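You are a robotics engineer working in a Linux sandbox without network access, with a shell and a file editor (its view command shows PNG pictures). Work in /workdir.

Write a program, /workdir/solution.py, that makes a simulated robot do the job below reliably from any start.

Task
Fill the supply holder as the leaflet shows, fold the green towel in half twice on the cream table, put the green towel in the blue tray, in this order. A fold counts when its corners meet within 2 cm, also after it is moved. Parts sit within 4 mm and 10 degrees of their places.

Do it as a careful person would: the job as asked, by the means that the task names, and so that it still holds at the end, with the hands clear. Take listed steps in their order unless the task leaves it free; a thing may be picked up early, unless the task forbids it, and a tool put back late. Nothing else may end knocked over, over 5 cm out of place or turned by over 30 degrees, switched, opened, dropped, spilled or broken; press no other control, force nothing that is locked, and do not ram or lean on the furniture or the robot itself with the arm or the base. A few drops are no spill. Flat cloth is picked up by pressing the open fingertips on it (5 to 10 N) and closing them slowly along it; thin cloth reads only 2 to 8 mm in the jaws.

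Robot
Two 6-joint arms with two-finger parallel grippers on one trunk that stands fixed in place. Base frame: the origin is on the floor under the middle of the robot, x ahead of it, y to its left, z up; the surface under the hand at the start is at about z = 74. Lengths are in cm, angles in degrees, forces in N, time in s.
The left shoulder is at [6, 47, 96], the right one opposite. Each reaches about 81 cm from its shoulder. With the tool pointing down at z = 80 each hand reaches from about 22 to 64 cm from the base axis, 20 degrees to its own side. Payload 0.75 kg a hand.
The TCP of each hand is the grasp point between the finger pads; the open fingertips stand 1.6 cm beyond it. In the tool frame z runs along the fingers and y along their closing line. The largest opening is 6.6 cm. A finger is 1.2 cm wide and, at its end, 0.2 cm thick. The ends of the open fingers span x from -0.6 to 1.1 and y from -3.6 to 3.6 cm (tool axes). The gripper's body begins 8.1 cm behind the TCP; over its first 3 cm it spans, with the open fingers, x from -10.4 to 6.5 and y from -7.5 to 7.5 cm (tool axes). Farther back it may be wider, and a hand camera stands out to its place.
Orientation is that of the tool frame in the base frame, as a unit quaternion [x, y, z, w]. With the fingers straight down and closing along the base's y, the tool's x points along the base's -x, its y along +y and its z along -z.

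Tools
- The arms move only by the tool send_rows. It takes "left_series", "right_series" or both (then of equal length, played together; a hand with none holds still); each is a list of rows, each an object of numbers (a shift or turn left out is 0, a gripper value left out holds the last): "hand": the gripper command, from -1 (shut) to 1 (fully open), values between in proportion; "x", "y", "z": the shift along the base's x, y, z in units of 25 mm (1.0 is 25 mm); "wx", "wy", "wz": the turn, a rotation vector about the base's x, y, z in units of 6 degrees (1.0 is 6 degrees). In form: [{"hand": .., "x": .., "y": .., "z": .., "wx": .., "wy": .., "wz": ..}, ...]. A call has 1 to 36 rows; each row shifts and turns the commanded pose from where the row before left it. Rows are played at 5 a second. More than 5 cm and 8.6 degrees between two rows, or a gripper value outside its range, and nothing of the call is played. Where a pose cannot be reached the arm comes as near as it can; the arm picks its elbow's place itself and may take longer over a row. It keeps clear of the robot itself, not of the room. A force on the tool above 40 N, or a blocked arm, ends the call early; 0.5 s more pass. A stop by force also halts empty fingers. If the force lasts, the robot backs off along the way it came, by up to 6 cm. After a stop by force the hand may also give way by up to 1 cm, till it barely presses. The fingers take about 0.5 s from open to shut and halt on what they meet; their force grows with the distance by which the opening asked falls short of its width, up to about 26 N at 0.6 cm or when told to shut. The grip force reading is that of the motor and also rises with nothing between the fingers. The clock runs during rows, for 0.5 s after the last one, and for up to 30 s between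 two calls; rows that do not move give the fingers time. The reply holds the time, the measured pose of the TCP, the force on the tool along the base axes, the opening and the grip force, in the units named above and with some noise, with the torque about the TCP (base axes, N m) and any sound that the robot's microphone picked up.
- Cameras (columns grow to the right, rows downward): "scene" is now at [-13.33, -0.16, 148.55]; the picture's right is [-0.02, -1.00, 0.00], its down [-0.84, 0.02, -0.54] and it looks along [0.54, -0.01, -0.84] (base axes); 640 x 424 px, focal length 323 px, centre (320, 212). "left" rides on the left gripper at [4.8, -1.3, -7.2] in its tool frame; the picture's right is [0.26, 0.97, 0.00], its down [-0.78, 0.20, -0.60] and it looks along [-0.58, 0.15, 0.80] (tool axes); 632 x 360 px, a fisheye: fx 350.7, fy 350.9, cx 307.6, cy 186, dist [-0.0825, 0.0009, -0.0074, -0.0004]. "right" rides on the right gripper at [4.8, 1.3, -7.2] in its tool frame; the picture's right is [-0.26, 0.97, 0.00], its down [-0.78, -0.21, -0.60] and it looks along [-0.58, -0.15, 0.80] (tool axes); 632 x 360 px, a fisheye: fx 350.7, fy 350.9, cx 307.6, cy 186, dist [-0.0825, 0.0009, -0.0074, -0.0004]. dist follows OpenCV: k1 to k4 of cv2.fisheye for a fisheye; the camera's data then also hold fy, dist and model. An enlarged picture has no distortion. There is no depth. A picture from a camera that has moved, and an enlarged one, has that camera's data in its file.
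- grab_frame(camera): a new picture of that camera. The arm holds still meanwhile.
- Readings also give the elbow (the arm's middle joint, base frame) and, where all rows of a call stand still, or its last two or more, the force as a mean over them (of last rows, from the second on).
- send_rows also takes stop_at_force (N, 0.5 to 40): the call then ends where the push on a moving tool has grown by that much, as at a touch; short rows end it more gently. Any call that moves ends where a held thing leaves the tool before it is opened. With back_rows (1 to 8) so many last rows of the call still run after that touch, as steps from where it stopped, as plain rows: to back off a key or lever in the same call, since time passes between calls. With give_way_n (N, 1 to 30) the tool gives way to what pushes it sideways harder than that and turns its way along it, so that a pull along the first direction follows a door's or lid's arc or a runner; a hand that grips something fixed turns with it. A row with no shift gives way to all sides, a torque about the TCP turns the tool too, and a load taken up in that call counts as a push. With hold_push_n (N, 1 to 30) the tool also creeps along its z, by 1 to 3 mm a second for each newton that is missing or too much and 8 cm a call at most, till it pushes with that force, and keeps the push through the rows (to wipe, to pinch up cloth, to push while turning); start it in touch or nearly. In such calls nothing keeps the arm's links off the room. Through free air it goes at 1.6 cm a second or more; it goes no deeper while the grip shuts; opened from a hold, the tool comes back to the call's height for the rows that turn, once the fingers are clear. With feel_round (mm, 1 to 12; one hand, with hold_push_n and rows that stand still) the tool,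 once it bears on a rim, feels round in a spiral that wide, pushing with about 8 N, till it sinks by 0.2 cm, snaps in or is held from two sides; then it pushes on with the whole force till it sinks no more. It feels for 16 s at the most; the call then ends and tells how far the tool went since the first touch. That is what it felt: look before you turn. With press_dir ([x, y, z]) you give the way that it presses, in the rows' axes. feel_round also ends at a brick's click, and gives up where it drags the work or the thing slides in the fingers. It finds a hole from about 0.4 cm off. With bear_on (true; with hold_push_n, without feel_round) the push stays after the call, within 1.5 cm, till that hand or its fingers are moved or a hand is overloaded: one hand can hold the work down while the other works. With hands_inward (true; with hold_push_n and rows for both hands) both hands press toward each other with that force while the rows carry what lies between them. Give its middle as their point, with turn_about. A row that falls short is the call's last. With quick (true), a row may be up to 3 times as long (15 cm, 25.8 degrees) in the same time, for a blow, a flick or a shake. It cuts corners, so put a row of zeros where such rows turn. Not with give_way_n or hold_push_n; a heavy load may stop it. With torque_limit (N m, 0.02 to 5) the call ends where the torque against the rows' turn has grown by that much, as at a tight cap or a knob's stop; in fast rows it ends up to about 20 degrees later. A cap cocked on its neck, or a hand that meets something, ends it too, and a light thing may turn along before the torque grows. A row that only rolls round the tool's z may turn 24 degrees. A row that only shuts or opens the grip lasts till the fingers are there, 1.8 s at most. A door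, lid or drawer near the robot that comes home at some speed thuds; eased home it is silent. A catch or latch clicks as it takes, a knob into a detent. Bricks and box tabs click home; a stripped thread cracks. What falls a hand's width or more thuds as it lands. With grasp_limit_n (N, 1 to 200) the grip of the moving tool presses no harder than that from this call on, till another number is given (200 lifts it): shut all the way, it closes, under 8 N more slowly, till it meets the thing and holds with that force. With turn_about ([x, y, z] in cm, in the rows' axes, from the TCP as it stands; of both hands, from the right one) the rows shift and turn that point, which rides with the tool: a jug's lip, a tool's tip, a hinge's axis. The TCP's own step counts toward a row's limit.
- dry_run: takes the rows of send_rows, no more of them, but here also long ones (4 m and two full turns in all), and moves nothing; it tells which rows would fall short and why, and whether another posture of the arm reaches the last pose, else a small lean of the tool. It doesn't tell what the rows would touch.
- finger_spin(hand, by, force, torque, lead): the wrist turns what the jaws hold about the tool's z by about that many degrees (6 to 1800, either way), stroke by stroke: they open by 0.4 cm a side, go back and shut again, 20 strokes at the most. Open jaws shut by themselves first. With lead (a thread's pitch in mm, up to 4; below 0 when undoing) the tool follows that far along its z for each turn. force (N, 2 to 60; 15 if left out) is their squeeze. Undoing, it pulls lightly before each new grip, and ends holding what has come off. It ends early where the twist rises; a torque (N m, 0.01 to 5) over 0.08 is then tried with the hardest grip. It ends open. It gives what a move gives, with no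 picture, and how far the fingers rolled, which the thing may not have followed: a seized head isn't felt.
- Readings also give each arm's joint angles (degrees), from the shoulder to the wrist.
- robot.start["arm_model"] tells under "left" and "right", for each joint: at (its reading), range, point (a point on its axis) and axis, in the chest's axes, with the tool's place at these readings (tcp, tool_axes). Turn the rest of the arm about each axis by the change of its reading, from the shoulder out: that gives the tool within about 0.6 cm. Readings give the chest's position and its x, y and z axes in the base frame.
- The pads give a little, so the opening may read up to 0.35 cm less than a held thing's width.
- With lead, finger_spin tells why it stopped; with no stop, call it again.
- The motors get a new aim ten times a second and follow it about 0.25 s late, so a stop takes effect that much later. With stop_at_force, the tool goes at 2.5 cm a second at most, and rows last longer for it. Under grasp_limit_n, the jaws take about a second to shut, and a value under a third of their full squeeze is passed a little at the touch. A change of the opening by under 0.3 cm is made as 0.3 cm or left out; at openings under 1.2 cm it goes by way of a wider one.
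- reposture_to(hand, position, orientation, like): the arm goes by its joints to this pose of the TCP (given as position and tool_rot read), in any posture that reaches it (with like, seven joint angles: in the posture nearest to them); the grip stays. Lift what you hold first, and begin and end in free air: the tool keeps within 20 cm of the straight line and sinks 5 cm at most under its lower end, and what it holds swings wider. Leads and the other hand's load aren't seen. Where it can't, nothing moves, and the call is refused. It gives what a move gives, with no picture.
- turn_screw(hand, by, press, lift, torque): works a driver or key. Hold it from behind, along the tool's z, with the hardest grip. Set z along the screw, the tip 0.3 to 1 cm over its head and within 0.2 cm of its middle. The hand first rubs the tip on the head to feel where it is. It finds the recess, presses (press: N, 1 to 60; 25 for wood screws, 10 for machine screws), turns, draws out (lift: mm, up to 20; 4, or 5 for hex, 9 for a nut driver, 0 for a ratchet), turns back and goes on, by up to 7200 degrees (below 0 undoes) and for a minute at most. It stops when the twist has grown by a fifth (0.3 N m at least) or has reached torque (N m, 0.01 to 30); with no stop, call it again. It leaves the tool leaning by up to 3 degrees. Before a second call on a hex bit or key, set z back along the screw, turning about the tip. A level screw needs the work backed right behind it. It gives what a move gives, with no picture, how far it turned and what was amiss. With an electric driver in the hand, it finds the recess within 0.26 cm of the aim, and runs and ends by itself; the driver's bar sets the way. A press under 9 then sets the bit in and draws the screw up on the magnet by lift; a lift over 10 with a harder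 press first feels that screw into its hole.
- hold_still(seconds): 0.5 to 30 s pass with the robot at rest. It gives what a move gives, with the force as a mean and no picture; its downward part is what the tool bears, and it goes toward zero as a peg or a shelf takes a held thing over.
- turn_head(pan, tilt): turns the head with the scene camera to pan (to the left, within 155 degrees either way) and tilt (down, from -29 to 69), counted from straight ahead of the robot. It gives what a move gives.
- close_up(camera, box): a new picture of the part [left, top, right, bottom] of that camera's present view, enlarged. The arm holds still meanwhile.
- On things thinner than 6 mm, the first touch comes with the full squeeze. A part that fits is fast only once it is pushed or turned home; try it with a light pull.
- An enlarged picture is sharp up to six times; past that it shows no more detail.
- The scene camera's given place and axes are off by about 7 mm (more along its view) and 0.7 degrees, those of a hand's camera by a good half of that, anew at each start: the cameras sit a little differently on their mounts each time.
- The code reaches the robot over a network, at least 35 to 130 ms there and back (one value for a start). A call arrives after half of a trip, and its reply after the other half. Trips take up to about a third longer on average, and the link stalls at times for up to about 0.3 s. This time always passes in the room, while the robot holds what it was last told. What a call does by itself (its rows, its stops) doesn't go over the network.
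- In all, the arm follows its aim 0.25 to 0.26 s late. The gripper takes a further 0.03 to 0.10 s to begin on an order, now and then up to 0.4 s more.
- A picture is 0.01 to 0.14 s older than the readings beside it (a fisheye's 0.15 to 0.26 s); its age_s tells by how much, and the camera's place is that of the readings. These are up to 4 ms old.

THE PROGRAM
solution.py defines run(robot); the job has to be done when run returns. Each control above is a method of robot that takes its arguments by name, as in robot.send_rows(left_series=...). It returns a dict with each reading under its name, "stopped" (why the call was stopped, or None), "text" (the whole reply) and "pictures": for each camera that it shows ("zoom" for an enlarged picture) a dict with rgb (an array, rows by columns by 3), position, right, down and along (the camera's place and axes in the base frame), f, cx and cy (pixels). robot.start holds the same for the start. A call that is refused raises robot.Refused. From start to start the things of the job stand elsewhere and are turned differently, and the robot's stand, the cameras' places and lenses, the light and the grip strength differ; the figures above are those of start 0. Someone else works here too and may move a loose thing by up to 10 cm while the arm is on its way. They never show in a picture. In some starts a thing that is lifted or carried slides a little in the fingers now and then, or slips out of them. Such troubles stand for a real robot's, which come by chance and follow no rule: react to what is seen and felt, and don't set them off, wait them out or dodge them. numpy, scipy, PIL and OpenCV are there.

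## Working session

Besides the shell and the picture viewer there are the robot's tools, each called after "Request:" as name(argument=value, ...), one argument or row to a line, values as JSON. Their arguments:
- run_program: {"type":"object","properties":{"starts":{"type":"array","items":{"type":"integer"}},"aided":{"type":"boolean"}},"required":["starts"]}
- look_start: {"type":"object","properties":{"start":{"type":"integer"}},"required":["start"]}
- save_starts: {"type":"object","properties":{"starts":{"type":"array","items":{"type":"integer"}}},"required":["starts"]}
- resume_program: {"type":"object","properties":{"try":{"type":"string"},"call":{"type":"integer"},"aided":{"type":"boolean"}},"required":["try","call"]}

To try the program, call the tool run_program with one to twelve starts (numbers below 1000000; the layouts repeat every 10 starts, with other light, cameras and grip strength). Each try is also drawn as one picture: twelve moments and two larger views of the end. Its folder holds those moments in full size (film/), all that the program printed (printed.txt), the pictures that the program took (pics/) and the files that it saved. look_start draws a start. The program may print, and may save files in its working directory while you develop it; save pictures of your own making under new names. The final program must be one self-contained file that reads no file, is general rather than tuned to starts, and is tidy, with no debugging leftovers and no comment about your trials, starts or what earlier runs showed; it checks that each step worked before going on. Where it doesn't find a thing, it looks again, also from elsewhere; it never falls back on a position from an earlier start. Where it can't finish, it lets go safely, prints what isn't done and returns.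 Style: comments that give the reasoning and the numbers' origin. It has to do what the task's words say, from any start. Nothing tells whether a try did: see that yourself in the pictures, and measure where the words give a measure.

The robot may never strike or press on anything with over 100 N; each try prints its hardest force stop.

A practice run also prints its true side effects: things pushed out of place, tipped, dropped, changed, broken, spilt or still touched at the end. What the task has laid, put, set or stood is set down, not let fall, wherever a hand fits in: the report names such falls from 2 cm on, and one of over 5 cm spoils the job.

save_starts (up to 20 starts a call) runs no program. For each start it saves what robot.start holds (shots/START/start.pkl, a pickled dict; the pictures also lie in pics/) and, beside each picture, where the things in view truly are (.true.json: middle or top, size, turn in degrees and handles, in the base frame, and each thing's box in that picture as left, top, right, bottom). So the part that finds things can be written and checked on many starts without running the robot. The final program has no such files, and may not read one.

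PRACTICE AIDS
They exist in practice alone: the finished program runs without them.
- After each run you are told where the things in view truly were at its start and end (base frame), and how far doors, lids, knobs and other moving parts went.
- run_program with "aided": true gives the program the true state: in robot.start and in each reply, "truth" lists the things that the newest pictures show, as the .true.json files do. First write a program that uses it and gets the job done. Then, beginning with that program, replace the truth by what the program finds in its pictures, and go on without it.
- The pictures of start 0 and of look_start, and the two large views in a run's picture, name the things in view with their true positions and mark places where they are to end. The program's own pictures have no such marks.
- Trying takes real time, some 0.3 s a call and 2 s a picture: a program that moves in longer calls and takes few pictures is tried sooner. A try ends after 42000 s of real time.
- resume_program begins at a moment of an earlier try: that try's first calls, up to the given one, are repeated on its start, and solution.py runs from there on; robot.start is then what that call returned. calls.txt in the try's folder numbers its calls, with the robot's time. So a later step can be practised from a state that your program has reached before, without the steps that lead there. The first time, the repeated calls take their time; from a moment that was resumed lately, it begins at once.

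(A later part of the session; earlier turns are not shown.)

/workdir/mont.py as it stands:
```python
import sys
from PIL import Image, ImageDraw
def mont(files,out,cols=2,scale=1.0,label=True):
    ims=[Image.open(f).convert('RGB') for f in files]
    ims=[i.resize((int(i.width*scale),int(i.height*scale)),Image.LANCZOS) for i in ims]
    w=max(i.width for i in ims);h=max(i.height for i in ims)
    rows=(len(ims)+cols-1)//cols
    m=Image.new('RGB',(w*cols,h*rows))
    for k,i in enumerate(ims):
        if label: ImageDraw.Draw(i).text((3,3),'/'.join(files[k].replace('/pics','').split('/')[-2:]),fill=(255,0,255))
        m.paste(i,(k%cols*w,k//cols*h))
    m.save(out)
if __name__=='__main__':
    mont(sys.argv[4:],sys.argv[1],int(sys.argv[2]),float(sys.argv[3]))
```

View /workdir/runs/037_start107/k001.jpg

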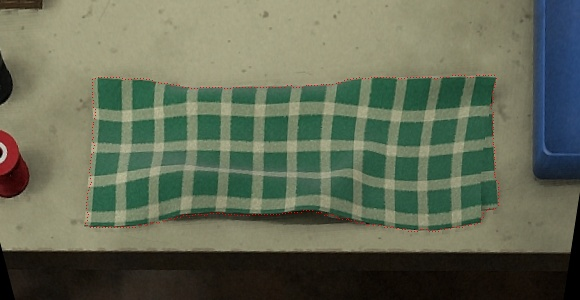

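View /workdir/runs/037_start102/k006.jpg

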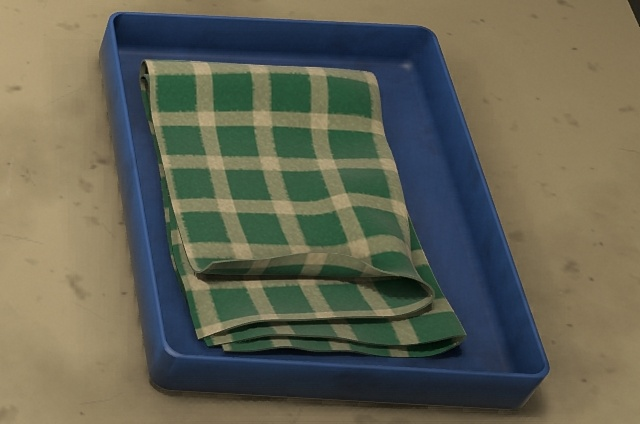

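```bash
cd /workdir; cat src/10_geometry.py src/20_robot.py
```

```text
import copy
import itertools

import cv2
import numpy as np
from scipy.optimize import least_squares, linear_sum_assignment
from scipy.spatial.transform import Rotation

TABLE = 74.0                       # height of the table top (task text)
UP = np.array([0.0, 0.0, 1.0])
DOWN = np.diag([-1.0, 1.0, -1.0])  # fingers straight down, closing along y
TIP = 1.6                          # open fingertips beyond the TCP (task text)


class Trouble(Exception):
    """A step did not work and cannot be mended."""


class Setback(Exception):
    """An attempt did not work; the hand is empty and free to try again."""


# ---------------------------------------------------------------- geometry

def rot(degrees):
    """Rotation matrix of a rotation vector in degrees."""
    return Rotation.from_rotvec(np.asarray(degrees, float), degrees=True).as_matrix()


def rotvec(matrix):
    return Rotation.from_matrix(matrix).as_rotvec(degrees=True)


def unit(v):
    v = np.asarray(v, float)
    return v / (np.linalg.norm(v, axis=-1, keepdims=True) + 1e-12)


def norm(v):
    return np.linalg.norm(v, axis=-1)


def heading(v):
    return np.degrees(np.arctan2(v[1], v[0]))


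def at(xy, z):
    """The point(s) xy at height z."""
    xy = np.asarray(xy, float)[..., :2]
    return np.concatenate([xy, np.full(xy.shape[:-1] + (1,), float(z))], axis=-1)


def sample(image, uv, outside=0):
    """Bilinear look-up of an image at an array of pixel places."""
    flat = np.nan_to_num(np.asarray(uv, np.float32).reshape(-1, 2), nan=-9).clip(-9, 30000)
    rows = np.pad(flat, ((0, -len(flat) % 1024), (0, 0))).reshape(-1, 1024, 2)  # remap limits its width
    out = cv2.remap(image, rows, None, cv2.INTER_LINEAR, borderValue=(outside,) * 3)
    return out.reshape((-1,) + image.shape[2:])[:len(flat)].reshape(np.shape(uv)[:-1] + image.shape[2:])


def blur(image, sigma):
    return cv2.GaussianBlur(image.astype(np.float32), (0, 0), sigma)


def disc(radius):
    size = 2 * int(round(radius)) + 1
    return cv2.getStructuringElement(cv2.MORPH_ELLIPSE, (size, size))


class View:
    """A picture with its camera (pinhole or fisheye)."""

    def __init__(self, picture):
        self.rgb = np.ascontiguousarray(picture["rgb"], np.uint8)
        self.pos = np.array(picture["position"], float)
        u, _, vt = np.linalg.svd(np.column_stack([picture[k] for k in ("right", "down", "along")]))
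        self.axes = u @ vt
        self.focal = np.array([picture["f"], picture.get("fy", picture["f"])], float)
        self.centre = np.array([picture["cx"], picture["cy"]], float)
        self.size = np.array(self.rgb.shape[1::-1])
        self.dist = np.array(picture["dist"], float) if picture.get("model") == "fisheye" else None
        self.maps = {}  # colour maps, made when first needed

    def _bend(self, angle):
        return angle * (1 + sum(k * angle ** (2 * i + 2) for i, k in enumerate(self.dist)))

    def project(self, points):
        c = (np.asarray(points, float) - self.pos) @ self.axes
        if self.dist is None:
            return self.centre + self.focal * c[..., :2] / np.maximum(c[..., 2:], 1e-3)
        r = norm(c[..., :2])[..., None] + 1e-9
        angle = np.minimum(np.arctan2(r, c[..., 2:]), 1.3)  # the lens model folds back beyond this
        return self.centre + self.focal * c[..., :2] * self._bend(angle) / r

    def rays(self, uv):
        m = (np.asarray(uv, float) - self.centre) / self.focal
        if self.dist is None:
            return unit(at(m, 1)) @ self.axes.T
        r = norm(m)[..., None] + 1e-9
        angles = np.linspace(0, 1.3, 400)
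        angle = np.interp(r, self._bend(angles), angles)
        return np.concatenate([m / r * np.sin(angle), np.cos(angle)], axis=-1) @ self.axes.T

    def on_plane(self, uv, z):
        """Where the pixels' rays meet the level plane at height z."""
        d = self.rays(uv)
        return self.pos + d * (z - self.pos[2]) / np.minimum(d[..., 2:], -1e-3)

    def inside(self, uv, margin=0):
        return np.all((uv >= margin) & (uv <= self.size - 1 - margin), axis=-1)

    def moved(self, change, pivot):
        """This view with its camera turned about pivot (change[:3], degrees) and shifted (change[3:])."""
        view, turn = copy.copy(self), rot(change[:3])
        view.axes = turn @ self.axes
        view.pos = pivot + turn @ (self.pos - pivot) + change[3:]
        return view


class Plan:
    """A square grid over a level rectangle, for looking at the table straight from above."""

    def __init__(self, low, high, cell, z):
        self.low, self.cell, self.z = np.array(low, float)[:2], cell, z
        self.shape = tuple(np.ceil((np.array(high)[:2] - self.low) / cell).astype(int))[::-1]
        self.points = self.place(np.dstack(np.meshgrid(np.arange(self.shape[1]), np.arange(self.shape[0]))))

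    def place(self, ij):
        return at(self.low + np.asarray(ij) * self.cell, self.z)

    def index(self, points):
        return (np.asarray(points)[..., :2] - self.low) / self.cell

    def draw(self, view, image):
        return sample(image, view.project(self.points))

# ---------------------------------------------------------------- arms

def finger_rings(opening):
    """Cross-sections of both fingers from tip to root, in tool axes, four corners each (measured in side views)."""
    sections = [(1.7, -0.5, 0.75, 0.0, 0.25), (0.85, -0.75, 0.95, 0.0, 0.5), (0.0, -1.0, 1.1, 0.0, 0.8),
                (-1.0, -1.35, 1.3, 0.05, 1.2), (-2.0, -1.7, 1.5, 0.1, 1.6), (-3.0, -2.15, 1.8, 0.15, 2.0),
                (-4.0, -2.6, 2.1, 0.2, 2.3), (-5.5, -3.1, 2.8, 0.3, 2.7)]   # z, x from, x to, inner and outer face
    return np.array([[[[x, side * (opening / 2 + y), z] for x in (x0, x1) for y in (inner, outer)]
                      for z, x0, x1, inner, outer in sections] for side in (-1, 1)])


def hand_points(opening):
    """Points on the outside of the hand, in tool axes: fingers, their rail, and the cameras on both sides."""
    rings = finger_rings(opening)
    boxes = [([-2, -7.6, -9.8], [2, 7.6, -7.3]), ([2, -2.3, -9.4], [6.4, 2.3, -7.0]), ([-12, -2.3, -13.8], [-7, 2.3, -9.4])]
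    solid = [np.stack(np.meshgrid(*(np.linspace(a, b, int((b - a) / 1.5) + 2) for a, b in zip(*box))), -1) for box in boxes]
    return np.vstack([p.reshape(-1, 3) for p in [rings, (rings[:, :, 1] + rings[:, :, 3]) / 2] + solid])


def tool(yaw=0.0, lean=0.0):
    """Tool axes: fingers down, the hand leaning back towards the robot by lean, all turned about the vertical by yaw."""
    return rot([0, 0, yaw]) @ rot([0, -lean, 0]) @ DOWN


class Arm:
    """One arm: its kinematics and what has been learned of the error of its readings.

    'True' poses are in the frame of the scene camera, in which everything is located.
    """

    JOINTS = [0, 1, 3, 4, 5, 6]    # the third of the seven listed joints is locked
    REACH = 59.3                   # shoulder to wrist: 60.6 when stretched, less a margin
    WRIST = 20.0                   # wrist to TCP (arm model)
    # Degrees that each joint's command has to go back before friction lets the joint follow. Measured by
    # reversing them, and taken a little low so as not to overshoot; the shoulder's holds at 50 cm of reach.
    PLAY = np.array([0.35, 1.3, 0.9, 0.2, 0.1, 0.0])

    def __init__(self, rig, side):
        self.rig, self.side = rig, side
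        self.sign = 1 if side == "left" else -1
        self.model = rig.state["arm_model"][side]
        self.chest = np.array(rig.state["chest position"], float)
        self.shoulder = self.chest + self.model["point"][1]
        self.sightings = []        # (read TCP, Jacobian, error as turn and shift)
        self.mount = None          # true less given place of the hand camera, tool axes
        self.lead = np.zeros(6)    # where each joint's command stands in its play, from -1 to 1

    def reading(self, name):
        return self.rig.state[f"{self.side}_{name}"]

    @property
    def width(self):
        return self.reading("grip_width")

    def read_pose(self):
        return np.array(self.reading("position"), float), Rotation.from_quat(self.reading("tool_rot")).as_matrix()

    def _kinematics(self, angles):
        """TCP, tool axes, and the Jacobian (turn, shift) per degree of each joint."""
        m, turn, shift, axes, points = self.model, np.eye(3), self.chest, [], []
        for j in self.JOINTS:
            axis, point = np.array(m["axis"][j]), np.array(m["point"][j])
            axes.append(turn @ axis)
            points.append(turn @ point + shift)
            step = rot(axis * (angles[j] - m["at"][j]))
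            shift, turn = shift + turn @ (point - step @ point), turn @ step
        tcp, axes = turn @ m["tcp"] + shift, np.array(axes)
        jacobian = np.hstack([axes, np.radians(np.cross(axes, tcp - np.array(points)))]).T
        return tcp, turn @ np.array(m["tool_axes"]).T, jacobian

    def _jacobian_at(self, pos, axes):
        angles = np.array(self.reading("joint angles"), float)
        for _ in range(25):
            tcp, tool, jacobian = self._kinematics(angles)
            miss = np.r_[rotvec(axes @ tool.T), pos - tcp]
            if norm(miss) < 0.3:
                break
            step = np.linalg.solve(jacobian.T @ jacobian + 1e-3 * np.eye(6), jacobian.T @ miss)
            angles[self.JOINTS] += step / max(1, np.abs(step).max() / 20)
        return jacobian

    @staticmethod
    def _covariance(a, b):
        """Prior of the error at two poses: offsets of the joints (the wrist's are the large ones),
        the scene camera's own error, and a part that changes over a hand's length or two."""
        joints = np.diag(np.square([1.0, 1.0, 1.0, 4.0, 2.0, 3.0]))
        common = np.diag(np.square([0.5] * 3 + [1.0] * 3))
        local = np.diag(np.square([0.5] * 3 + [0.35] * 3)) * np.exp(-0.5 * (norm(a[0] - b[0]) / 15) ** 2)
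        return a[1] @ joints @ b[1].T + common + local

    def learn(self, pos, axes):
        """Note that the tool is truly at this pose now."""
        read_pos, read_axes = self.read_pose()
        error = np.r_[rotvec(axes @ read_axes.T), pos - read_pos]
        self.sightings = [s for s in self.sightings if norm(s[0] - read_pos) > 2.5]
        self.sightings.append((read_pos, self._jacobian_at(read_pos, read_axes), error))
        play = np.diag(np.square([0.35] * 3 + [0.15] * 3) .tolist() * len(self.sightings))
        gram = np.block([[self._covariance(a, b) for b in self.sightings] for a in self.sightings])
        self.weights = np.linalg.solve(gram + play, np.concatenate([s[2] for s in self.sightings]))

    def error(self, pos, axes):
        """Expected error (turn, shift) of the readings at a pose: a Gaussian process over the sightings."""
        if not self.sightings:
            return np.zeros(6)
        here = (pos, self._jacobian_at(pos, axes))
        return np.hstack([self._covariance(here, s) for s in self.sightings]) @ self.weights

    def pose(self):
        """Best estimate of the true pose."""
        pos, axes = self.read_pose()
        error = self.error(pos, axes)
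        return pos + error[3:], rot(error[:3]) @ axes

    def to_reading(self, pos, axes):
        """What the arm will read when it is truly at this pose."""
        error = np.zeros(6)
        for _ in range(2):
            error = self.error(pos - error[3:], rot(-error[:3]) @ axes)
        return pos - error[3:], rot(-error[:3]) @ axes

    def reaches(self, pos, axes):
        pos, axes = self.to_reading(np.asarray(pos, float), axes)
        return norm(pos - self.WRIST * axes[:, 2] - self.shoulder) < self.REACH

    def look(self):
        """A hand picture, its camera placed by the best estimate; view.tcp and view.tool are the pose with it."""
        self.rig.call("hold_still", seconds=0.5)  # the picture is up to 0.26 s old: let the arm settle
        return self.view(self.rig.call("grab_frame", camera=self.side)["pictures"][self.side])

    def view(self, picture):
        view, (read_pos, read_axes) = View(picture), self.read_pose()
        if self.mount is not None:
            view.pos = view.pos + read_axes @ self.mount
        view = view.moved(self.error(read_pos, read_axes), read_pos)
        view.tcp, view.tool = self.pose()
        return view

    def correct(self, change):
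        """Learn from a picture whose camera had to be moved by change (about the TCP) to fit."""
        pos, axes = self.pose()
        self.learn(pos + change[3:], rot(change[:3]) @ axes)

    def go(self, *poses, **options):
        return self.rig.move({self: poses}, **options)

    def can_go(self, *poses):
        """Whether the robot itself expects to get through these poses."""
        reply = self.rig.robot.dry_run(**{f"{self.side}_series": [row(leg) for leg in self.legs(poses)]})
        return not reply.get(f"{self.side} hand would fall short")

    def legs(self, poses):
        """The (turn, shift) from each of these true poses to the next, beginning where the tool is."""
        read = [self.read_pose()] + [self.to_reading(np.asarray(p, float), r) for p, r in poses]
        return [np.r_[rotvec(b[1] @ a[1].T), b[0] - a[0]] for a, b in zip(read, read[1:])]

    def rows(self, steps):
        """Rows for these steps (turn, shift), with the play added for each joint that reverses."""
        angles, rows = np.array(self.reading("joint angles"), float), []
        for step in steps:
            tcp, _, jacobian = self._kinematics(angles)
            turns = np.linalg.solve(jacobian.T @ jacobian + 1e-5 * np.eye(6), jacobian.T @ step).clip(-20, 20)
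            angles[self.JOINTS] += turns
            cross = np.clip(self.lead + np.clip(turns / 0.08, -1, 1), -1, 1) - self.lead
            self.lead += cross
            play = self.PLAY * [1, norm((tcp - self.shoulder)[:2]) / 50, 1, 1, 1, 1]
            rows.append(row(step + jacobian @ (cross * play / 2)))
        return rows

    def nudge(self, point, shift, down=0.0):
        """Shift a point of the tool (tool axes) sideways by a few millimetres while the tool sinks by down.

        The shift is left to the wrist, whose play is the smallest: half a centimetre tilts the tool by under
        two degrees, and shoulder and elbow need not reverse. A small roll to and fro keeps the wrist from sticking.
        """
        axes = self.pose()[1]
        wrist = self._kinematics(np.array(self.reading("joint angles"), float))[2][:, 3:5]
        moves = wrist[3:] + np.radians(np.cross(wrist[:3].T, axes @ point)).T
        step = wrist @ np.linalg.lstsq(moves[:2], shift[:2], rcond=0.1)[0].clip(-3, 3) - np.r_[0, 0, 0, UP * down]
        roll = np.r_[2 * self.read_pose()[1][:, 2], 0, 0, 0]
        return self.send(self.rows([step / 2 + roll, step / 2 - roll]))["stopped"]

    def send(self, rows, **options):
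        return self.rig.call("send_rows", **{f"{self.side}_series": rows}, **options)

    def grip(self, width, rows=3, **options):
        return self.send([{"hand": hand_value(width)}] + [{}] * (rows - 1), **options)


def hand_value(width):
    """Gripper command for an opening in cm."""
    return float(np.clip(width / 3.3 - 1, -1, 1))


def row(step):
    """A row of send_rows from a turn in degrees and a shift in cm."""
    return dict(zip(("wx", "wy", "wz", "x", "y", "z"), (np.asarray(step, float) / np.repeat([6, 2.5], 3)).tolist()))


SCENE_PIVOT = np.array([50.0, 0.0, TABLE])


class Rig:
    """The robot with its latest readings."""

    def __init__(self, robot):
        self.robot, self.state = robot, dict(robot.start)
        self.left, self.right = Arm(self, "left"), Arm(self, "right")
        self.frame = None                 # the scene camera's whole view, for aiming its enlargements
        self.scene_error = np.zeros(6)    # its true less its given place: turn about SCENE_PIVOT, shift

    def call(self, name, **arguments):
        reply = getattr(self.robot, name)(**arguments)
        self.state.update(reply)
        return reply

    def move(self, paths, speed=15.0, opening=None, **options):
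        """Lead one or both tools through lists of true poses, at speed cm/s. Returns why it stopped, or None."""
        steps = {arm: [] for arm in paths}
        for legs in zip(*(arm.legs(poses) for arm, poses in paths.items())):
            # Five rows a second; 3.4 cm and 6 degrees a row leave room for the play under the rows' limit.
            count = int(np.ceil(max(max(norm(leg[3:]) * 5 / min(speed, 17), norm(leg[:3]) / 6, 2) for leg in legs)))
            for arm, leg in zip(paths, legs):
                steps[arm] += [leg / count] * count
        series = {arm: arm.rows(steps[arm]) for arm in paths}
        for rows in series.values():
            if opening is not None:
                rows[0]["hand"] = hand_value(opening)
        total = len(next(iter(series.values())))
        for first in range(0, total, 36):
            part = {f"{arm.side}_series": rows[first:first + 36] for arm, rows in series.items()}
            stopped = self.call("send_rows", **part, **options)["stopped"]
            if stopped:
                return stopped
        return None

    def park(self):
        """Both hands up and to the sides, where they hide nothing from the scene camera."""
        self.move({arm: [([25, arm.sign * 50, 108], DOWN)] for arm in (self.left, self.right)}, speed=20)

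    def aim_head(self, pan, tilt):
        self.call("turn_head", pan=pan, tilt=tilt)
        self.call("hold_still", seconds=0.5)
        self.frame = View(self.call("grab_frame", camera="scene")["pictures"]["scene"])

    def zoom(self, points, margin=4):
        """An enlarged scene picture that shows these points."""
        frame = self.frame.moved(self.scene_error, SCENE_PIVOT)
        uv = frame.project(np.asarray(points, float).reshape(-1, 3))
        low = np.clip(uv.min(0) - margin, 0, frame.size - 20)
        high = np.clip(uv.max(0) + margin, low + 19, frame.size - 1)
        reply = self.call("close_up", camera="scene", box=[int(v) for v in np.r_[low, high]])
        return View(reply["pictures"]["zoom"]).moved(self.scene_error, SCENE_PIVOT)
```

```bash
cd /workdir; cat src/30_calib.py src/40_survey.py; cat dev/devlib.py; cat dev/exp24.py; cat dev/cs.sh
```

```text
# ---------------------------------------------------------------- where the hands truly are

def greenness(rgb):
    """How far green exceeds both other colours: about 0.16 on the towel's checks, 0 on table and tray."""
    c = blur(rgb, 0.7)
    return np.clip((c[..., 1] - np.maximum(c[..., 0], c[..., 2])) / (c.sum(2) + 30), 0, 1)


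def finger_mask(arm, view, margin=9):
    """The pixels of a hand picture that the fingers or the lens's dark corners may hide."""
    mask = np.zeros(view.rgb.shape[:2], np.uint8)
    for rings in finger_rings(arm.width):
        uv = view.project(view.tcp + rings @ view.tool.T)
        for near, far in zip(uv, uv[1:]):
            cv2.fillConvexPoly(mask, cv2.convexHull(np.vstack([near, far]).astype(np.int32)), 1)
    pixels = np.dstack(np.meshgrid(np.arange(view.size[0]), np.arange(view.size[1])))
    return cv2.dilate(mask | (norm(pixels - view.centre) > 312), disc(margin))


def find_mount(arm, view):
    """Correct the hand camera's place on its mount from where the two black fingertips show. False if they don't."""
    tips = view.tcp + np.array([[0.6, s * (arm.width / 2 + 0.06), TIP] for s in (-1, 1)]) @ view.tool.T
    value, seen = blur(view.rgb, 1.0).max(2), []
    for tip, side in zip(tips, (-1, 1)):
        expected = view.project(tip)
        inner = view.project(tip + view.tool @ [0.2, side * 0.6, -1.8]).astype(int)  # well inside that finger
        level = np.median(value[inner[1] - 8:inner[1] + 9, inner[0] - 8:inner[0] + 9])
        dark = (value < 1.4 * level + 20).astype(np.uint8)
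        labels = cv2.connectedComponents(dark & cv2.dilate(cv2.morphologyEx(dark, cv2.MORPH_OPEN, disc(4)), disc(4)))[1]
        pixels = np.argwhere(labels == labels[inner[1], inner[0]])[:, ::-1]
        pixels = pixels[norm(pixels - expected) < 45]
        if labels[inner[1], inner[0]] == 0 or len(pixels) < 100:
            return False
        outward = unit(view.project(tip + view.tool @ [0.1, -side * 0.04, 0]) - expected)
        seen.append(pixels[np.argsort(pixels @ outward)[-3:]].mean(0))
    fit = least_squares(lambda d: (view.project(tips - view.tool @ d) - seen).ravel(), np.zeros(3))
    if np.abs(fit.fun).max() > 3.5 or norm(fit.x) > 1.2:
        return False
    arm.mount = fit.x
    view.pos = view.pos + view.tool @ fit.x
    return True


def match_towel(view, mask, plan, pattern, span):
    """Move a hand camera till its picture of the flat towel matches pattern (greenness on plan).

    All turns up to span degrees are tried, since the checks repeat. Returns (correlation, change).
    """
    uv = np.dstack(np.meshgrid(np.arange(6, view.size[0] - 6, 4), np.arange(4, view.size[1] - 4, 4))).reshape(-1, 2)
    uv = uv[(mask[uv[:, 1], uv[:, 0]] == 0) & (view.rays(uv)[:, 2] < -0.55)]
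    rays, green, tcp = view.rays(uv), greenness(view.rgb), view.tcp

    def standard(values):
        return (values - values.mean(-1, keepdims=True)) / (values.std(-1, keepdims=True) + 1e-6)

    def hits(change, every):
        turn = rot(change[:3])
        origin, d = tcp + turn @ (view.pos - tcp) + change[3:], rays[::every] @ turn.T
        return plan.index(origin + d * (plan.z - origin[2]) / d[:, 2:])

    def refine(change, reference, seen, every):
        def misfit(x):
            return standard(sample(reference, hits(x, every))) - seen

        def slopes(x):  # wide differences: the look-up resolves 1/32 pixel only
            return np.column_stack([(misfit(x + e) - misfit(x - e)) / (2 * e.max())
                                    for e in np.diag([0.1] * 3 + [0.03] * 3)])
        fit = least_squares(misfit, change, slopes, loss="soft_l1", f_scale=0.5, max_nfev=25, x_scale=[3] * 3 + [1] * 3)
        return 1 - np.mean(fit.fun ** 2) / 2, fit.x

    coarse, seen = blur(pattern, 0.35 / plan.cell), standard(sample(blur(green, 4), uv[::5]))
    shifts = np.array(list(itertools.product(np.arange(-2, 2.1), repeat=2)))
    candidates = []
    for turn in itertools.product(np.arange(-span, span + 0.1, 2), repeat=3):
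        scores = standard(sample(coarse, hits(np.r_[turn, 0, 0, 0], 5) + shifts[:, None] / plan.cell)) @ seen
        candidates.append((scores.max(), np.r_[turn, shifts[scores.argmax()], 0]))
    candidates.sort(key=lambda c: -c[0])
    _, best = max((refine(c, coarse, seen, 5) for _, c in candidates[:8]), key=lambda c: c[0])
    return refine(best, blur(pattern, 0.1 / plan.cell), standard(sample(blur(green, 1), uv)), 1)


def sight_towel(arm, towel):
    """Learn the arm's error here from a hand picture of the flat towel. False if the towel doesn't match."""
    view = arm.look()
    if arm.mount is None:
        find_mount(arm, view)
    score, change = match_towel(view, finger_mask(arm, view), towel.plan, towel.pattern, 3 if arm.sightings else 9)
    if score > 0.8:
        arm.correct(change)
    log('sight',arm.side,score,change,arm.mount)
    return score > 0.8

# ---------------------------------------------------------------- finding the things

WORK_AREA = ([15, -65], [100, 65])                # the table top as far as the arms reach, and some more
OVERVIEW = [[22, 56, TABLE], [22, -50, TABLE], [90, 60, TABLE + 14], [90, -50, TABLE]]
HEAD_VIEWS = [(5, 50), (20, 46), (-10, 54)]       # pan and tilt; the first shows all of WORK_AREA


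class Leaflet(Solid):
    """The leaflet as an obstacle: a sheet on its foot line, leaning back by at least 15 degrees."""

    def __init__(self, left, right):
        back = np.cross(unit(left - right), UP)
        super().__init__((left + right) / 2, np.column_stack([back, unit(left - right), UP]) @ rot([0, 15, 0]))
        self.half = norm(left - right) / 2

    def gap(self, points):
        return box_gap(points, [0, -self.half, -5], [20, self.half, 29])


def block(low, high):
    """The eight corners of a box."""
    return np.array(list(itertools.product(*zip(low, high))), float)


def rectangles(view, colour, z, size):
    """Patches of a colour that might be a level rectangle of this size (long, short), the likeliest first:
    the middle of each, and axes with x along its long side."""
    plan, found = Plan(*WORK_AREA, 0.3, z), []
    for contour in blobs(plan.draw(view, colour_map(view, colour)) > 0.4, close=2, least=0.4 * np.prod(size) / 0.09):
        middle, sides, angle = cv2.minAreaRect(contour)
        misfit = norm(np.log(np.sort(sides)[::-1] * plan.cell / size)) + 1 - cv2.contourArea(contour) / np.prod(sides)
        yaw = angle + (90 if sides[1] > sides[0] else 0)
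        found.append((misfit, at(plan.place(middle), TABLE), rot([0, 0, (yaw + 90) % 180 - 90])))
    return [f[1:] for f in sorted(found, key=lambda f: f[0]) if f[0] < 1.0]


def fit_in_scene(view, thing):
    """The thing moved to where a scene picture shows it, and the share of its edges found there.

    Its known size tells its distance, so its height over the table shows the camera's own error.
    """
    start = rough_shift(view, thing, 1.6)
    change, share = align(view, thing, [0.5, 0.5, 6, 2, 2, 1.5], (12, 8, 6, 4, 3, 2), start=start)
    return thing.moved(change, thing.pos), share


def find_holder(rig, overview):
    size = [Holder.WIDTH, Holder.DEPTH]
    for middle, _ in rectangles(overview, "wood", TABLE + 1, size)[:3]:
        view = rig.zoom(middle + block([-11, -15, 0], [11, 15, 4]))
        for middle, axes in rectangles(view, "wood", TABLE + 1, size)[:1]:
            ways = [axes @ rot([0, 0, turn]) for turn in (90, -90)]
            holder, share = max((fit_in_scene(view, Holder(middle - way[:, 0] * size[1] / 2, way)) for way in ways),
                                key=lambda fit: fit[1])
            if share > 0.5:
                return holder
    return None


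def find_tray(rig, overview):
    for middle, _ in rectangles(overview, "blue", TABLE + 2, 2 * Tray.HALF + 1)[:2]:
        view = rig.zoom(middle + block([-19, -16, 0], [19, 16, 4]))
        for middle, axes in rectangles(view, "blue", TABLE + 2, 2 * Tray.HALF + 1)[:1]:
            tray, share = fit_in_scene(view, Tray(middle, axes))
            if share > 0.4:
                return tray
    return None


def find_table_edge(rig, overview):
    """x of the table's near edge in front of the robot, or of as much of it as the robot's stand lets be seen."""
    plan = Plan([15, -22], [60, 22], 0.25, TABLE)
    top = cv2.morphologyEx((plan.draw(overview, colour_map(overview, "cream")) > 0.5).astype(np.uint8), cv2.MORPH_OPEN, disc(1))
    return plan.low[0] + plan.cell * np.percentile(top.argmax(1)[top.any(1)], 30) if top.any() else None


def read_panel(view, contour):
    """If the patch is the leaflet's drawing of the filled holder from above: which part is at which seat."""
    hull = cv2.convexHull(contour)
    corners = cv2.approxPolyDP(hull, 0.04 * cv2.arcLength(hull, True), True)[:, 0].astype(np.float32)
    if len(corners) != 4 or cv2.contourArea(contour) < 0.85 * cv2.contourArea(hull):
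        return None
    corners = corners[[np.argmax(corners @ way) for way in ([-1, 1], [1, 1], [1, -1], [-1, -1])]]
    half, depth = Holder.WIDTH / 2, Holder.DEPTH   # the drawing has the pockets at the bottom, the pegs at the top
    to_picture = cv2.getPerspectiveTransform(np.float32([[0, half], [0, -half], [depth, -half], [depth, half]]), corners)
    seats = Holder.PEGS + Holder.POCKETS
    match = np.zeros((len(PARTS), len(seats)))
    for (i, part), (j, seat) in itertools.product(enumerate(PARTS), enumerate(seats)):
        on_peg = j < len(Holder.PEGS)
        if on_peg == part.name.endswith("spool") and (on_peg or part.radius < seat[2]):
            circle = ring([*seat[:2], 0], 0.3 if part.top_radius < 1 else 0.72 * part.radius)[:, :2]
            uv = cv2.perspectiveTransform(circle[None].astype(np.float32), to_picture)[0]
            shade = sample(colour_map(view, part.colour), uv)
            if part.colour == "orange":   # the bottle's white shoulder is larger than its cap, and not like wood
                uv = cv2.perspectiveTransform(ring([*seat[:2], 0], 1.15)[None, :, :2].astype(np.float32), to_picture)[0]
                shade = np.minimum(sample(colour_map(view, "white") + colour_map(view, "cream"), uv), 1)
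            match[i, j] = shade.mean()
    chosen = linear_sum_assignment(-match)
    if np.sort(match[chosen])[1] < 0.4 or match[chosen].min() == 0:   # five clear ones also settle the sixth
        return None
    return {PARTS[i].name: seats[j] for i, j in zip(*chosen)}


def find_leaflet(rig, overview):
    """The seat of each part as the leaflet shows it, and the leaflet itself; None if it cannot be read."""
    def drawings(view, least):
        for contour in blobs(colour_map(view, "wood") > 0.3, close=1, least=least):
            shape = filled(cv2.convexHull(contour), view.rgb.shape)
            size = np.sqrt(shape.sum())
            around = cv2.dilate(shape, disc(0.15 * size + 1)) > cv2.dilate(shape, disc(0.05 * size))
            if colour_map(view, "white")[around].mean() > 0.4:
                yield contour

    found = list(drawings(overview, 60))
    if not found:
        return None
    view = rig.zoom(overview.on_plane(np.vstack(found), TABLE), margin=18)
    pixels = view.rgb.reshape(-1, 3)
    view.maps["table"] = np.median(pixels[pixels.min(1) > np.median(pixels.min(1))], axis=0) * CREAM / PAPER
    for contour in drawings(view, 1000):
        seats = read_panel(view, contour)
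        if seats:
            sheet = max(blobs(colour_map(view, "white") > 0.5, close=3),
                        key=lambda c: cv2.pointPolygonTest(c, contour.mean(0), True))
            ground = view.on_plane(sheet, TABLE)
            hull = ground[cv2.convexHull(ground[:, :2].astype(np.float32), returnPoints=False)[:, 0]]
            sides = list(zip(hull, np.roll(hull, -1, axis=0)))   # anticlockwise: the near ones run from left to right
            start, end = max(sides, key=lambda side: side[0][1] - side[1][1])
            way = unit(end - start)
            foot = (ground - start)[np.abs((ground - start) @ np.cross(UP, way)) < 2] @ way
            return seats, Leaflet(start + foot.min() * way, start + foot.max() * way)
    return None


class Towel:
    """The towel as a scene picture shows it from above: its green pattern, its outline, and the outline's
    corners (near left, near right, far right, far left)."""

    def __init__(self, view, rough):
        self.view, self.plan = view, Plan(rough.min(0) - 12, rough.max(0) + 12, 0.1, TABLE + 0.1)
        self.pattern = self.plan.draw(view, greenness(view.rgb))
        checks = filled(blobs(self.pattern > 0.05, close=10)[0], self.plan.shape)
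        # Its pale stripes reach up to 0.7 cm beyond the green checks, and are a tenth greener than the table.
        top = blur(self.plan.draw(view, view.rgb), 0.8) + 2
        tint = np.log(top[..., 1] / top[..., 0])
        bare = self.plan.draw(view, colour_map(view, "cream")) * (1 - cv2.dilate(checks, disc(9)))
        tint -= blur(tint * bare, 20) / (blur(bare, 20) + 1e-6)
        cloth = checks | (tint > 0.06) & (top.min(2) > 30) & cv2.dilate(checks, disc(7))
        self.outline = self.plan.place(blobs(cv2.morphologyEx(cloth, cv2.MORPH_OPEN, disc(1)), close=10)[0])
        self.middle = (self.outline.min(0) + self.outline.max(0)) / 2
        angle = cv2.minAreaRect(self.outline[:, :2].astype(np.float32))[2]
        self.axes = rot([0, 0, (angle + 45) % 90 - 45])
        ways = np.array([[-1, 1, 0], [-1, -1, 0], [1, -1, 0], [1, 1, 0]]) @ self.axes.T
        self.corners = self.outline[np.argmax(self.outline @ ways.T, axis=0)]

    def edge(self, point, way, half=1.2):
        """Where a path 2 * half wide through point, going that way, leaves the towel."""
        offsets = self.outline - at(point, self.plan.z)
        along = offsets[np.abs(offsets @ np.cross(UP, way)) < half] @ way
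        return at(point, TABLE) + way * along.max()


def find_towel(rig, overview):
    plan = Plan(*WORK_AREA, 0.3, TABLE)
    for contour in blobs(plan.draw(overview, colour_map(overview, "green")) > 0.4, close=4, least=100 / 0.09)[:1]:
        rough = plan.place(contour)
        return Towel(rig.zoom(block(rough.min(0) - [3, 3, 0], rough.max(0) + [3, 3, 2])), rough)
    return None


def look_for(rig, finder, what, overview=None):
    """Run a finder on a picture of the table; failing that, clear the view and try with the head turned."""
    found = finder(rig, overview or rig.zoom(OVERVIEW))
    for head in HEAD_VIEWS if found is None else ():
        rig.park()
        rig.aim_head(*head)
        found = finder(rig, rig.zoom(OVERVIEW))
        if found is not None:
            if head != HEAD_VIEWS[0]:
                rig.aim_head(*HEAD_VIEWS[0])
            break
    if found is None:
        raise Trouble(f"cannot find {what}")
    return found


def level_scene(rig, holder, tray, eye):
    """Correct the scene camera, along its view and about the forward axis, so that both things stand on the table."""
    places = np.array([holder.world([Holder.DEPTH / 2, 0, 0]), tray.pos])
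    along = unit(SCENE_PIVOT - eye)
    slopes = np.c_[np.radians(places[:, 1] - SCENE_PIVOT[1]), [along[2]] * 2]
    roll, shift = np.linalg.solve(slopes.T @ slopes + np.diag([0.1, 0.02]), slopes.T @ (TABLE - places[:, 2]))
    rig.scene_error = np.r_[roll, 0, 0, shift * along]
    return [thing.moved(rig.scene_error, SCENE_PIVOT).levelled() for thing in (holder, tray)]


def locate(view, part, feet, others=(), mask=None, lift=0.0):
    """The part standing at the best of these places, or None. lift is how far its height may be off."""
    part = part.posed(part.pos, np.eye(3))
    foot, score = best_foot(view, part, feet, mask)
    if score < 0.55:
        return None
    part = part.posed(foot, np.eye(3))
    pixels = view.focal[0] / norm(foot - view.pos)   # per cm
    reaches = [max(k * pixels, 2) for k in (0.4, 0.25, 0.15, 0.08, 0.05)]
    change, share = align(view, part, [0, 0, 0, 0.5, 0.5, lift], reaches, others=others, mask=mask)
    return part.moved(change, foot) if share > 0.35 else None


def area(middle, half, z, cell=0.5):
    """A list of places on a level grid round middle."""
    return Plan(middle[:2] - half, middle[:2] + half + cell, cell, z).points.reshape(-1, 3)

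# ---- dev helpers
import pickle as _pickle
LOG=open('log.txt','w')
np.set_printoptions(precision=2,suppress=True,linewidth=200)
import time as _time
_T0=_time.time()
def log(*a): print(f'[{_time.time()-_T0:.0f}]',*a,file=LOG,flush=True)
def truth(rig,name):
    for t in rig.state.get('truth',[]):
        if t['name']==name: return t
def st(arm):
    p,R=arm.pose()
    return f"{arm.side} t={arm.rig.state['t']} p={p} w={rotvec(R@DOWN.T)} F={arm.reading('force')} width={arm.width} gf={arm.reading('gripper_force')}"
def fold_err(rig):
    t=truth(rig,'green towel');c=np.array(t['own_corners']);return f"L {c[3]-c[0]} R {c[2]-c[1]} open {t['lies_open']} top {t['top_z']}"
def tipof(a):
    p,R=a.pose(); return p+TIP*R[:,2]
_K=[0]
def keep(view,things,others=(),mask=None):
    im=view.rgb.copy()
    if mask is not None: im[mask>0]=im[mask>0]//2+np.uint8([40,0,0])
    for t in things:
        for a in seen_edges(view,t,others,mask)[1]: cv2.circle(im,(int(a[0]*16),int(a[1]*16)),11,(0,255,255),-1,cv2.LINE_AA,4)
    _K[0]+=1; cv2.imwrite(f'k{_K[0]:03d}.jpg',im[:,:,::-1])
def tpart(rig,name):
    t=next((t for t in rig.state.get('truth',[]) if all(w in t['name'] for w in name.split())),None)
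    return t and (t['centre'],t['tilt'])
def tfoot(rig,part):
    t=next((t for t in rig.state.get('truth',[]) if all(w in t['name'] for w in part.name.split())),None)
    return t and (np.array(t['centre'])-[0,0,part.height/2+74.8],t['tilt'])

def cs(rig,shot=None):
    if shot is not None: rig.zoom(shot+block([-17,-22,0],[17,22,5]))
    t=truth(rig,'green towel')
    if not t: return 'no truth'
    c=np.array(t['own_corners']);return f"{(c[0]).round(1).tolist()}+{(c[1:]-c[0]).round(1).tolist()} max {norm(c[:,None]-c[None]).max():.1f} top {t['top_z']}"
def keept(t):
    im=t.plan.draw(t.view,t.view.rgb)[90:-90,90:-90].copy()
    for a in t.plan.index(t.outline[::3])-90: im[int(np.clip(a[1],0,im.shape[0]-1)),int(np.clip(a[0],0,im.shape[1]-1))]=(255,0,0)
    _K[0]+=1; cv2.imwrite(f'k{_K[0]:03d}.jpg',np.rot90(im.transpose(1,0,2),2)[:,:,::-1])
def startup(robot):
    rig=Rig(robot)
    for a in (rig.left,rig.right): find_mount(a,a.view(robot.start['pictures'][a.side]))
    rig.park(); rig.aim_head(*HEAD_VIEWS[0]); o=rig.zoom(OVERVIEW)
    holder,tray=level_scene(rig,look_for(rig,find_holder,'holder',o),look_for(rig,find_tray,'tray',o),o.pos)
    o=o.moved(rig.scene_error,SCENE_PIVOT)
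    return rig,o,holder,tray,look_for(rig,find_table_edge,'edge',o),look_for(rig,find_towel,'towel',o)

def snap(rig,name,p,r=12):
    v=rig.zoom(p+block([-r,-r,0],[r,r,3])); _K[0]+=1; cv2.imwrite(f'k{_K[0]:03d}.jpg',v.rgb[:,:,::-1]); log('SNAP',name,_K[0],cs(rig),round(rig.right.width,2),tipof(rig.right))
def savecal(rig,**k):
    _pickle.dump(dict(k,arms=[{n:getattr(a,n,None) for n in ('sightings','weights','mount','model')} for a in (rig.left,rig.right)],err=rig.scene_error,frame={n:(v if n!='rgb' else None) for n,v in rig.frame.__dict__.items()}),open('cal.pkl','wb'))
def loadcal(robot):
    import base64
    c=_pickle.loads(base64.b64decode(CAL)); st0=dict(robot.start); st0['arm_model']={s:d['model'] for s,d in zip(('left','right'),c['arms'])}
    class R: start=st0
    rig=Rig(R); rig.robot=robot
    for a,d in zip((rig.left,rig.right),c['arms']): a.__dict__.update(d)
    rig.scene_error=c['err']; rig.frame=View.__new__(View); rig.frame.__dict__.update(c['frame'])
    return rig,c
def run(robot):
    rig,o,holder,tray,edge,towel=startup(robot); log(edge,tray.pos,towel.corners[:,:2].ravel(),cs(rig))
    A=rig.left; A.go((at(towel.middle+[-10,12,0],90),DOWN),speed=20); sight_towel(A,towel)
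    try:
        F=Folder(rig,edge); F.calibrate(towel)
        if edge<28:
          for pitch in (0.7,2.0,-0.7,3.0):
            g=F.pinch(towel,pitch)
            rig.call("send_rows", **{f"{arm.side}_series": [{"hand": hand_value(w)} for w in (2,4,6,6)] for arm in F.arms},**PRESS)
            rig.move({a:[(a.pose()[0]+8*UP,a.pose()[1]),([32,a.sign*38,98],tool(-a.sign*90))] for a in F.arms},17)
            towel=look_for(rig,find_towel,'towel'); log('RELAXED',cs(rig))
          return
        F.first_fold(towel); savecal(rig,edge=edge,tray=(tray.pos,tray.axes)); end=F.second_fold(); F.transfer(end,tray)
    except Trouble as e: log('TROUBLE',e)
#!/bin/bash
# cloth summary: cs.sh NNN [pattern]
for d in /workdir/runs/$1_*; do echo "== $(basename $d)"; grep -E "${2:-FOLD|END|laid|shut|TROUB|dragged}" $d/log.txt | sed 's/array(//g; s/])/]/g; s/  */ /g' | cut -c1-${3:-200}; done
```

```bash
cd /workdir; cat runs/037_start107/log.txt | cut -c1-260; cat runs/037_start102/log.txt | cut -c1-260
```

```text
[21] 36.25 [ 56.03 -34.38  74.  ] [ 38.4  17.7  41.  -22.5  68.9 -21.7  65.9  18.4] [37.3, 18.7, 74.1]+[[2.7, -40.0, 0.0], [30.3, -39.2, 0.0], [27.7, 0.8, 0.0]] max 49.5 top 74.2
[34] sight left 0.9506693 [-1.61 -0.49 -0.89  0.16 -0.8   0.49] None
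[52] sight right 0.98984754 [ 0.39  1.11 -0.45  0.71 -1.1   0.39] [ 0.06 -0.43  0.16]
[64] sight right 0.9796902 [ 0.16  0.13  0.   -0.02  0.01 -0.02] [ 0.06 -0.43  0.16]
[73] sight right 0.98555404 [-0.02  0.06  0.01  0.06 -0.02 -0.04] [ 0.06 -0.43  0.16]
[99] sight right 0.97980595 [ 0.49  0.3   0.05  0.66 -0.06  0.07] [ 0.06 -0.43  0.16]
[125] sight left 0.9376919 [-0.12  0.68  0.04  0.99  0.55  0.05] None
[131] sight right 0.97459424 [ 0.15 -0.17  0.03  0.16 -0.4  -0.05] [ 0.06 -0.43  0.16]
[179]   level [(array([ 0.45, -0.2 ,  0.68]), array([-0.7 , -0.61,  0.63]), [-6.7, 5.0, 16.6], [0.03, -0.14, 0.0]), (array([0.77, 0.58, 0.41]), array([ 0.82, -0.48, -0.16]), [-7.9, -3.7, 15.7], [-0.19, -0.25, -0.08])]
[279]   shut [(array([53.17, 14.69, 74.71]), 0.38, array([ -0.66,  -1.24, -85.22])), (array([ 55.87, -18.42,  74.41]), 0.38, array([ 0.5 , -1.24, 93.83]))]
[282] PINCH 0.7 [ 2.8 -1.8  3.6 -1.1]
[332]   carried [(array([-0.14,  0.04, -0.83]), 0.2), (array([-0.54, -0.27, -1.47]), 0.22)] None
[347]   carried [(array([-0.11, -0.15, -0.14]), 0.2), (array([-0.22,  0.16, -0.03]), 0.22)] None
[374] FOLD1 L [ 7.5 -2.7  0. ] R [ 1.3 -1.7  0. ] open 0.52 top 75.9 [37.5, 21.3, 74.1]+[[0.5, -39.3, 0.0], [1.8, -41.0, 0.0], [7.5, -2.7, 0.0]] max 41.0 top 75.9
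[374]   seen [ 38.75  20.4   40.55 -20.8   53.65 -20.5   53.25  19.7 ]
[416]   level [(array([0.18, 0.2 , 0.79]), array([-0.21, -1.19,  0.15]), [-8.8, -6.0, 19.4], [-0.18, 0.18, -0.05])]
[447]   shut [(array([ 48.27, -15.73,  74.82]), 0.61, array([  8.29, -31.46,  -2.92]))]
[475]   carried [(array([-0.81,  0.12, -1.46]), 0.34)] None
[477] dragged 30 [35.7, 2.1, 74.1]+[[5.2, -34.1, 14.9], [7.5, -34.7, 14.3], [7.8, -1.9, 0.0]] max 38.3 top 91.7
[477]   seen [ 36.95   1.1   38.55 -13.    51.15 -13.7   51.45   0.3 ]
[507]   carried [(array([-0.09, -0.13, -0.28]), 0.34)] None
[517]   carried [(array([ 0.33, -0.07, -0.06]), 0.34)] None
[550] FOLD2 [36.1, 2.9, 74.1]+[[-1.3, -2.1, 0.4], [-0.5, -2.3, 0.7], [7.4, -2.7, 0.0]] max 8.7 top 77.1
[550]   seen [ 37.15   1.8   37.85 -18.4   51.35 -18.6   51.55   0.4 ]
[591]   level [(array([0.37, 0.17, 0.38]), array([ 0.75, -1.47, -0.28]), [1.0, 4.3, 14.6], [-0.59, 0.19, -0.08])]
[628]   shut [(array([43.65, -3.29, 74.48]), 0.89, array([   4.25,   -8.54, -179.68]))]
[652]   carried [(array([-0.19, -1.11, -2.25]), 0.83)] None
[659]   carried [(array([ 0.29, -0.06, -0.24]), 0.83)] None
[660] SNAP hanging 4 [38.7, -5.1, 94.5]+[[-2.2, -0.5, 0.7], [-1.5, -6.4, 4.9], [2.2, 1.0, 0.3]] max 9.5 top 99.4 0.83 [43.44 -9.75 94.76]
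[686]   carried [(array([-0.74,  1.48,  4.94]), 0.53)] None
[696]   carried [(array([-0.16, -0.05, -1.52]), 0.53)] None
[715]   carried [(array([ 0.06, -0.04,  1.48]), 0.5)] None
[717] SNAP laid 5 [55.9, -27.7, 80.2]+[[-0.3, 1.4, 1.2], [-7.8, 0.8, 0.6], [8.2, 2.9, -1.8]] max 16.3 top 82.4 0.5 [ 53.81 -33.43  79.  ]
[747] SNAP END 6 [47.9, -26.9, 75.7]+[[-0.3, 1.5, -1.2], [-1.0, 0.1, -1.2], [16.7, 2.3, 1.9]] max 18.1 top 80.8 6.02 [ 25.21 -49.94 104.3 ]
[21] 30.0 [ 50.07 -32.86  74.  ] [ 34.5  19.3  40.8 -20.5  68.2 -17.   61.4  22.6] [34.6, 18.9, 74.1]+[[6.2, -39.7, 0.0], [33.7, -36.4, 0.0], [27.5, 3.2, 0.0]] max 49.6 top 74.2
[33] sight left 0.9941805 [-0.77  2.09  4.45 -0.93  0.63  0.15] None
[50] sight right 0.97794205 [-0.41 -4.2   2.76 -0.44  1.07  0.09] [ 0.37 -0.09 -0.59]
[63] sight right 0.97512686 [-0.1  -0.15  0.03 -0.02  0.13 -0.13] [ 0.37 -0.09 -0.59]
[73] sight right 0.97875655 [ 0.16 -0.18 -0.07  0.01 -0.1   0.04] [ 0.37 -0.09 -0.59]
[100] sight right 0.9760169 [-0.07  0.31  0.17  0.6   0.04 -0.01] [ 0.37 -0.09 -0.59]
[126] sight left 0.9827877 [-0.84 -0.23  0.01  0.4   1.08 -0.21] None
[131] sight right 0.9692299 [ 0.71  0.15  0.05 -0.   -0.39 -0.09] [ 0.37 -0.09 -0.59]
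[182]   level [(array([ 0.33, -0.22,  0.04]), array([-0.46, -0.9 ,  0.25]), [-2.1, 1.7, 17.5], [0.2, 0.25, -0.01]), (array([0.44, 0.39, 0.23]), array([ 0.39, -0.35,  0.11]), [-7.9, -5.6, 15.6], [-0.07, -0.31, -0.1])]
[255]   shut [(array([48.87, 17.47, 74.04]), 0.21, array([ -0.08,  -1.06, -80.22])), (array([ 54.67, -15.09,  74.22]), 0.19, array([-0.01, -0.64, 99.73]))]
[258] PINCH 0.7 [ 2.7 -2.   3.  -1.6]
[317]   carried [(array([-0.22,  0.04, -0.83]), 0.21), (array([-0.41,  0.18, -0.42]), 0.21)] None
[335]   carried [(array([-0.01,  0.15, -0.19]), 0.19), (array([ 0.03,  0.05, -0.3 ]), 0.21)] None
[363] FOLD1 L [ 0.8 -1.6  0. ] R [ 1.2 -1.3  0.1] open 0.54 top 75.9 [33.7, 20.4, 74.1]+[[-0.8, -40.0, 0.0], [0.4, -41.3, 0.1], [0.8, -1.6, 0.0]] max 41.3 top 75.9
[363]   seen [ 33.6  20.9  32.8 -19.3  47.5 -21.   48.   19.8]
[403]   level [(array([0.  , 0.09, 0.65]), array([-0.45, -0.58,  0.44]), [-2.4, -1.8, 11.8], [-0.1, 0.0, 0.0])]
[430]   shut [(array([ 40.01, -16.11,  74.67]), 0.51, array([  7.2 , -25.83,  -2.71]))]
[456]   carried [(array([-0.48,  0.83, -0.8 ]), 0.27)] None
[458] dragged 25 [32.2, 0.9, 74.2]+[[1.2, -31.8, 17.9], [3.1, -32.0, 15.2], [1.0, -1.3, -0.1]] max 36.5 top 92.9
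[458]   seen [ 32.27   1.2   32.67 -13.5   46.17 -14.2   46.57   0.  ]
[487]   carried [(array([ 0.31, -0.61, -0.22]), 0.27)] None
[502]   carried [(array([ 0.09, -0.01, -0.2 ]), 0.27)] None
[535] FOLD2 [32.2, 0.9, 74.3]+[[1.1, -0.7, 0.1], [2.3, -0.8, 1.1], [0.9, -1.4, -0.2]] max 2.7 top 76.9
[535]   seen [ 32.27   1.2   32.47 -19.2   47.27 -18.7   48.37   0.  ]
[578]   level [(array([0.1 , 0.08, 0.41]), array([ 1.09, -0.71,  0.12]), [-1.1, 1.6, 17.1], [-0.4, 0.1, 0.03])]
[609]   shut [(array([38.53, -3.93, 74.49]), 0.75, array([   3.73,   -7.68, -179.45]))]
[637]   carried [(array([ 0.07, -1.16, -1.86]), 0.5)] None
[638] SNAP hanging 4 [35.7, -8.3, 93.0]+[[0.0, -0.4, 1.1], [-0.7, -1.6, 2.7], [-0.8, -1.7, -0.4]] max 3.2 top 96.4 0.5 [ 38.28 -11.53  93.14]
[680]   carried [(array([-0.01,  0.16, -0.36]), 0.5)] None
[709]   carried [(array([ 0.12, -0.06,  1.54]), 0.48)] None
[711] SNAP laid 5 [49.7, -29.6, 81.2]+[[-0.9, 0.6, 0.7], [-2.4, 1.4, 0.6], [-0.6, 1.2, -1.5]] max 2.8 top 81.9 0.48 [ 47.92 -31.92  79.07]
[742] SNAP END 6 [40.3, -26.3, 74.6]+[[-0.4, -0.5, 0.0], [-0.7, -1.3, 0.1], [3.7, -0.7, 2.3]] max 5.0 top 77.2 5.98 [ 25.29 -49.47 104.2 ]
```

```bash
cd /workdir
ls runs/037_start102 runs/037_start102/pics | head -80; cat runs/037_start102/calls.txt | tail -45 | cut -c1-150; python3 mont.py pics/a.png 2 1.0 runs/037_start102/k001.jpg runs/037_start102/k003.jpg runs/037_start102/k004.jpg runs/037_start102/k005.jpg
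```

```text
runs/037_start102:
cal.pkl
calls.txt
film
film.png
k001.jpg
k002.jpg
k003.jpg
k004.jpg
k005.jpg
k006.jpg
log.txt
pics
printed.txt
solution.py

runs/037_start102/pics:
000_left.json
000_left.png
000_right.json
000_right.png
000_scene.json
000_scene.png
005_scene.json
005_scene.png
006_zoom.json
006_zoom.png
007_zoom.json
007_zoom.png
008_zoom.json
008_zoom.png
009_zoom.json
009_zoom.png
013_left.json
013_left.png
017_right.json
017_right.png
020_right.json
020_right.png
024_right.json
024_right.png
030_right.json
030_right.png
035_left.json
035_left.png
037_right.json
037_right.png
046_zoom.json
046_zoom.png
054_zoom.json
054_zoom.png
064_zoom.json
064_zoom.png
072_zoom.json
072_zoom.png
083_zoom.json
083_zoom.png
087_zoom.json
087_zoom.png
092_zoom.json
092_zoom.png
29 46.0 s hold_still
30 46.0 s grab_frame
31 47.5 s send_rows
32 48.4 s send_rows
33 49.8 s send_rows
34 51.5 s send_rows
35 53.2 s send_rows
36 59.4 s send_rows
37 59.5 s close_up
38 64.7 s send_rows
39 66.3 s send_rows
40 67.4 s send_rows
41 69.0 s send_rows
42 72.9 s send_rows
43 72.9 s close_up
44 75.8 s send_rows
45 76.8 s send_rows
46 77.7 s send_rows
47 79.5 s send_rows
48 81.2 s send_rows
49 84.2 s send_rows
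50 86.8 s send_rows
51 86.8 s close_up
52 89.9 s send_rows
53 91.2 s send_rows
54 92.7 s send_rows
55 95.3 s send_rows
56 98.0 s send_rows
57 98.1 s close_up
58 105.3 s send_rows
59 106.4 s send_rows
60 107.3 s send_rows
61 108.3 s send_rows
62 110.0 s send_rows
63 111.8 s send_rows
64 114.8 s send_rows
65 117.3 s send_rows
66 117.4 s close_up
67 121.7 s send_rows
68 124.1 s send_rows
69 124.2 s close_up
70 125.9 s send_rows
71 127.9 s send_rows
72 130.2 s send_rows
73 130.3 s close_up
```

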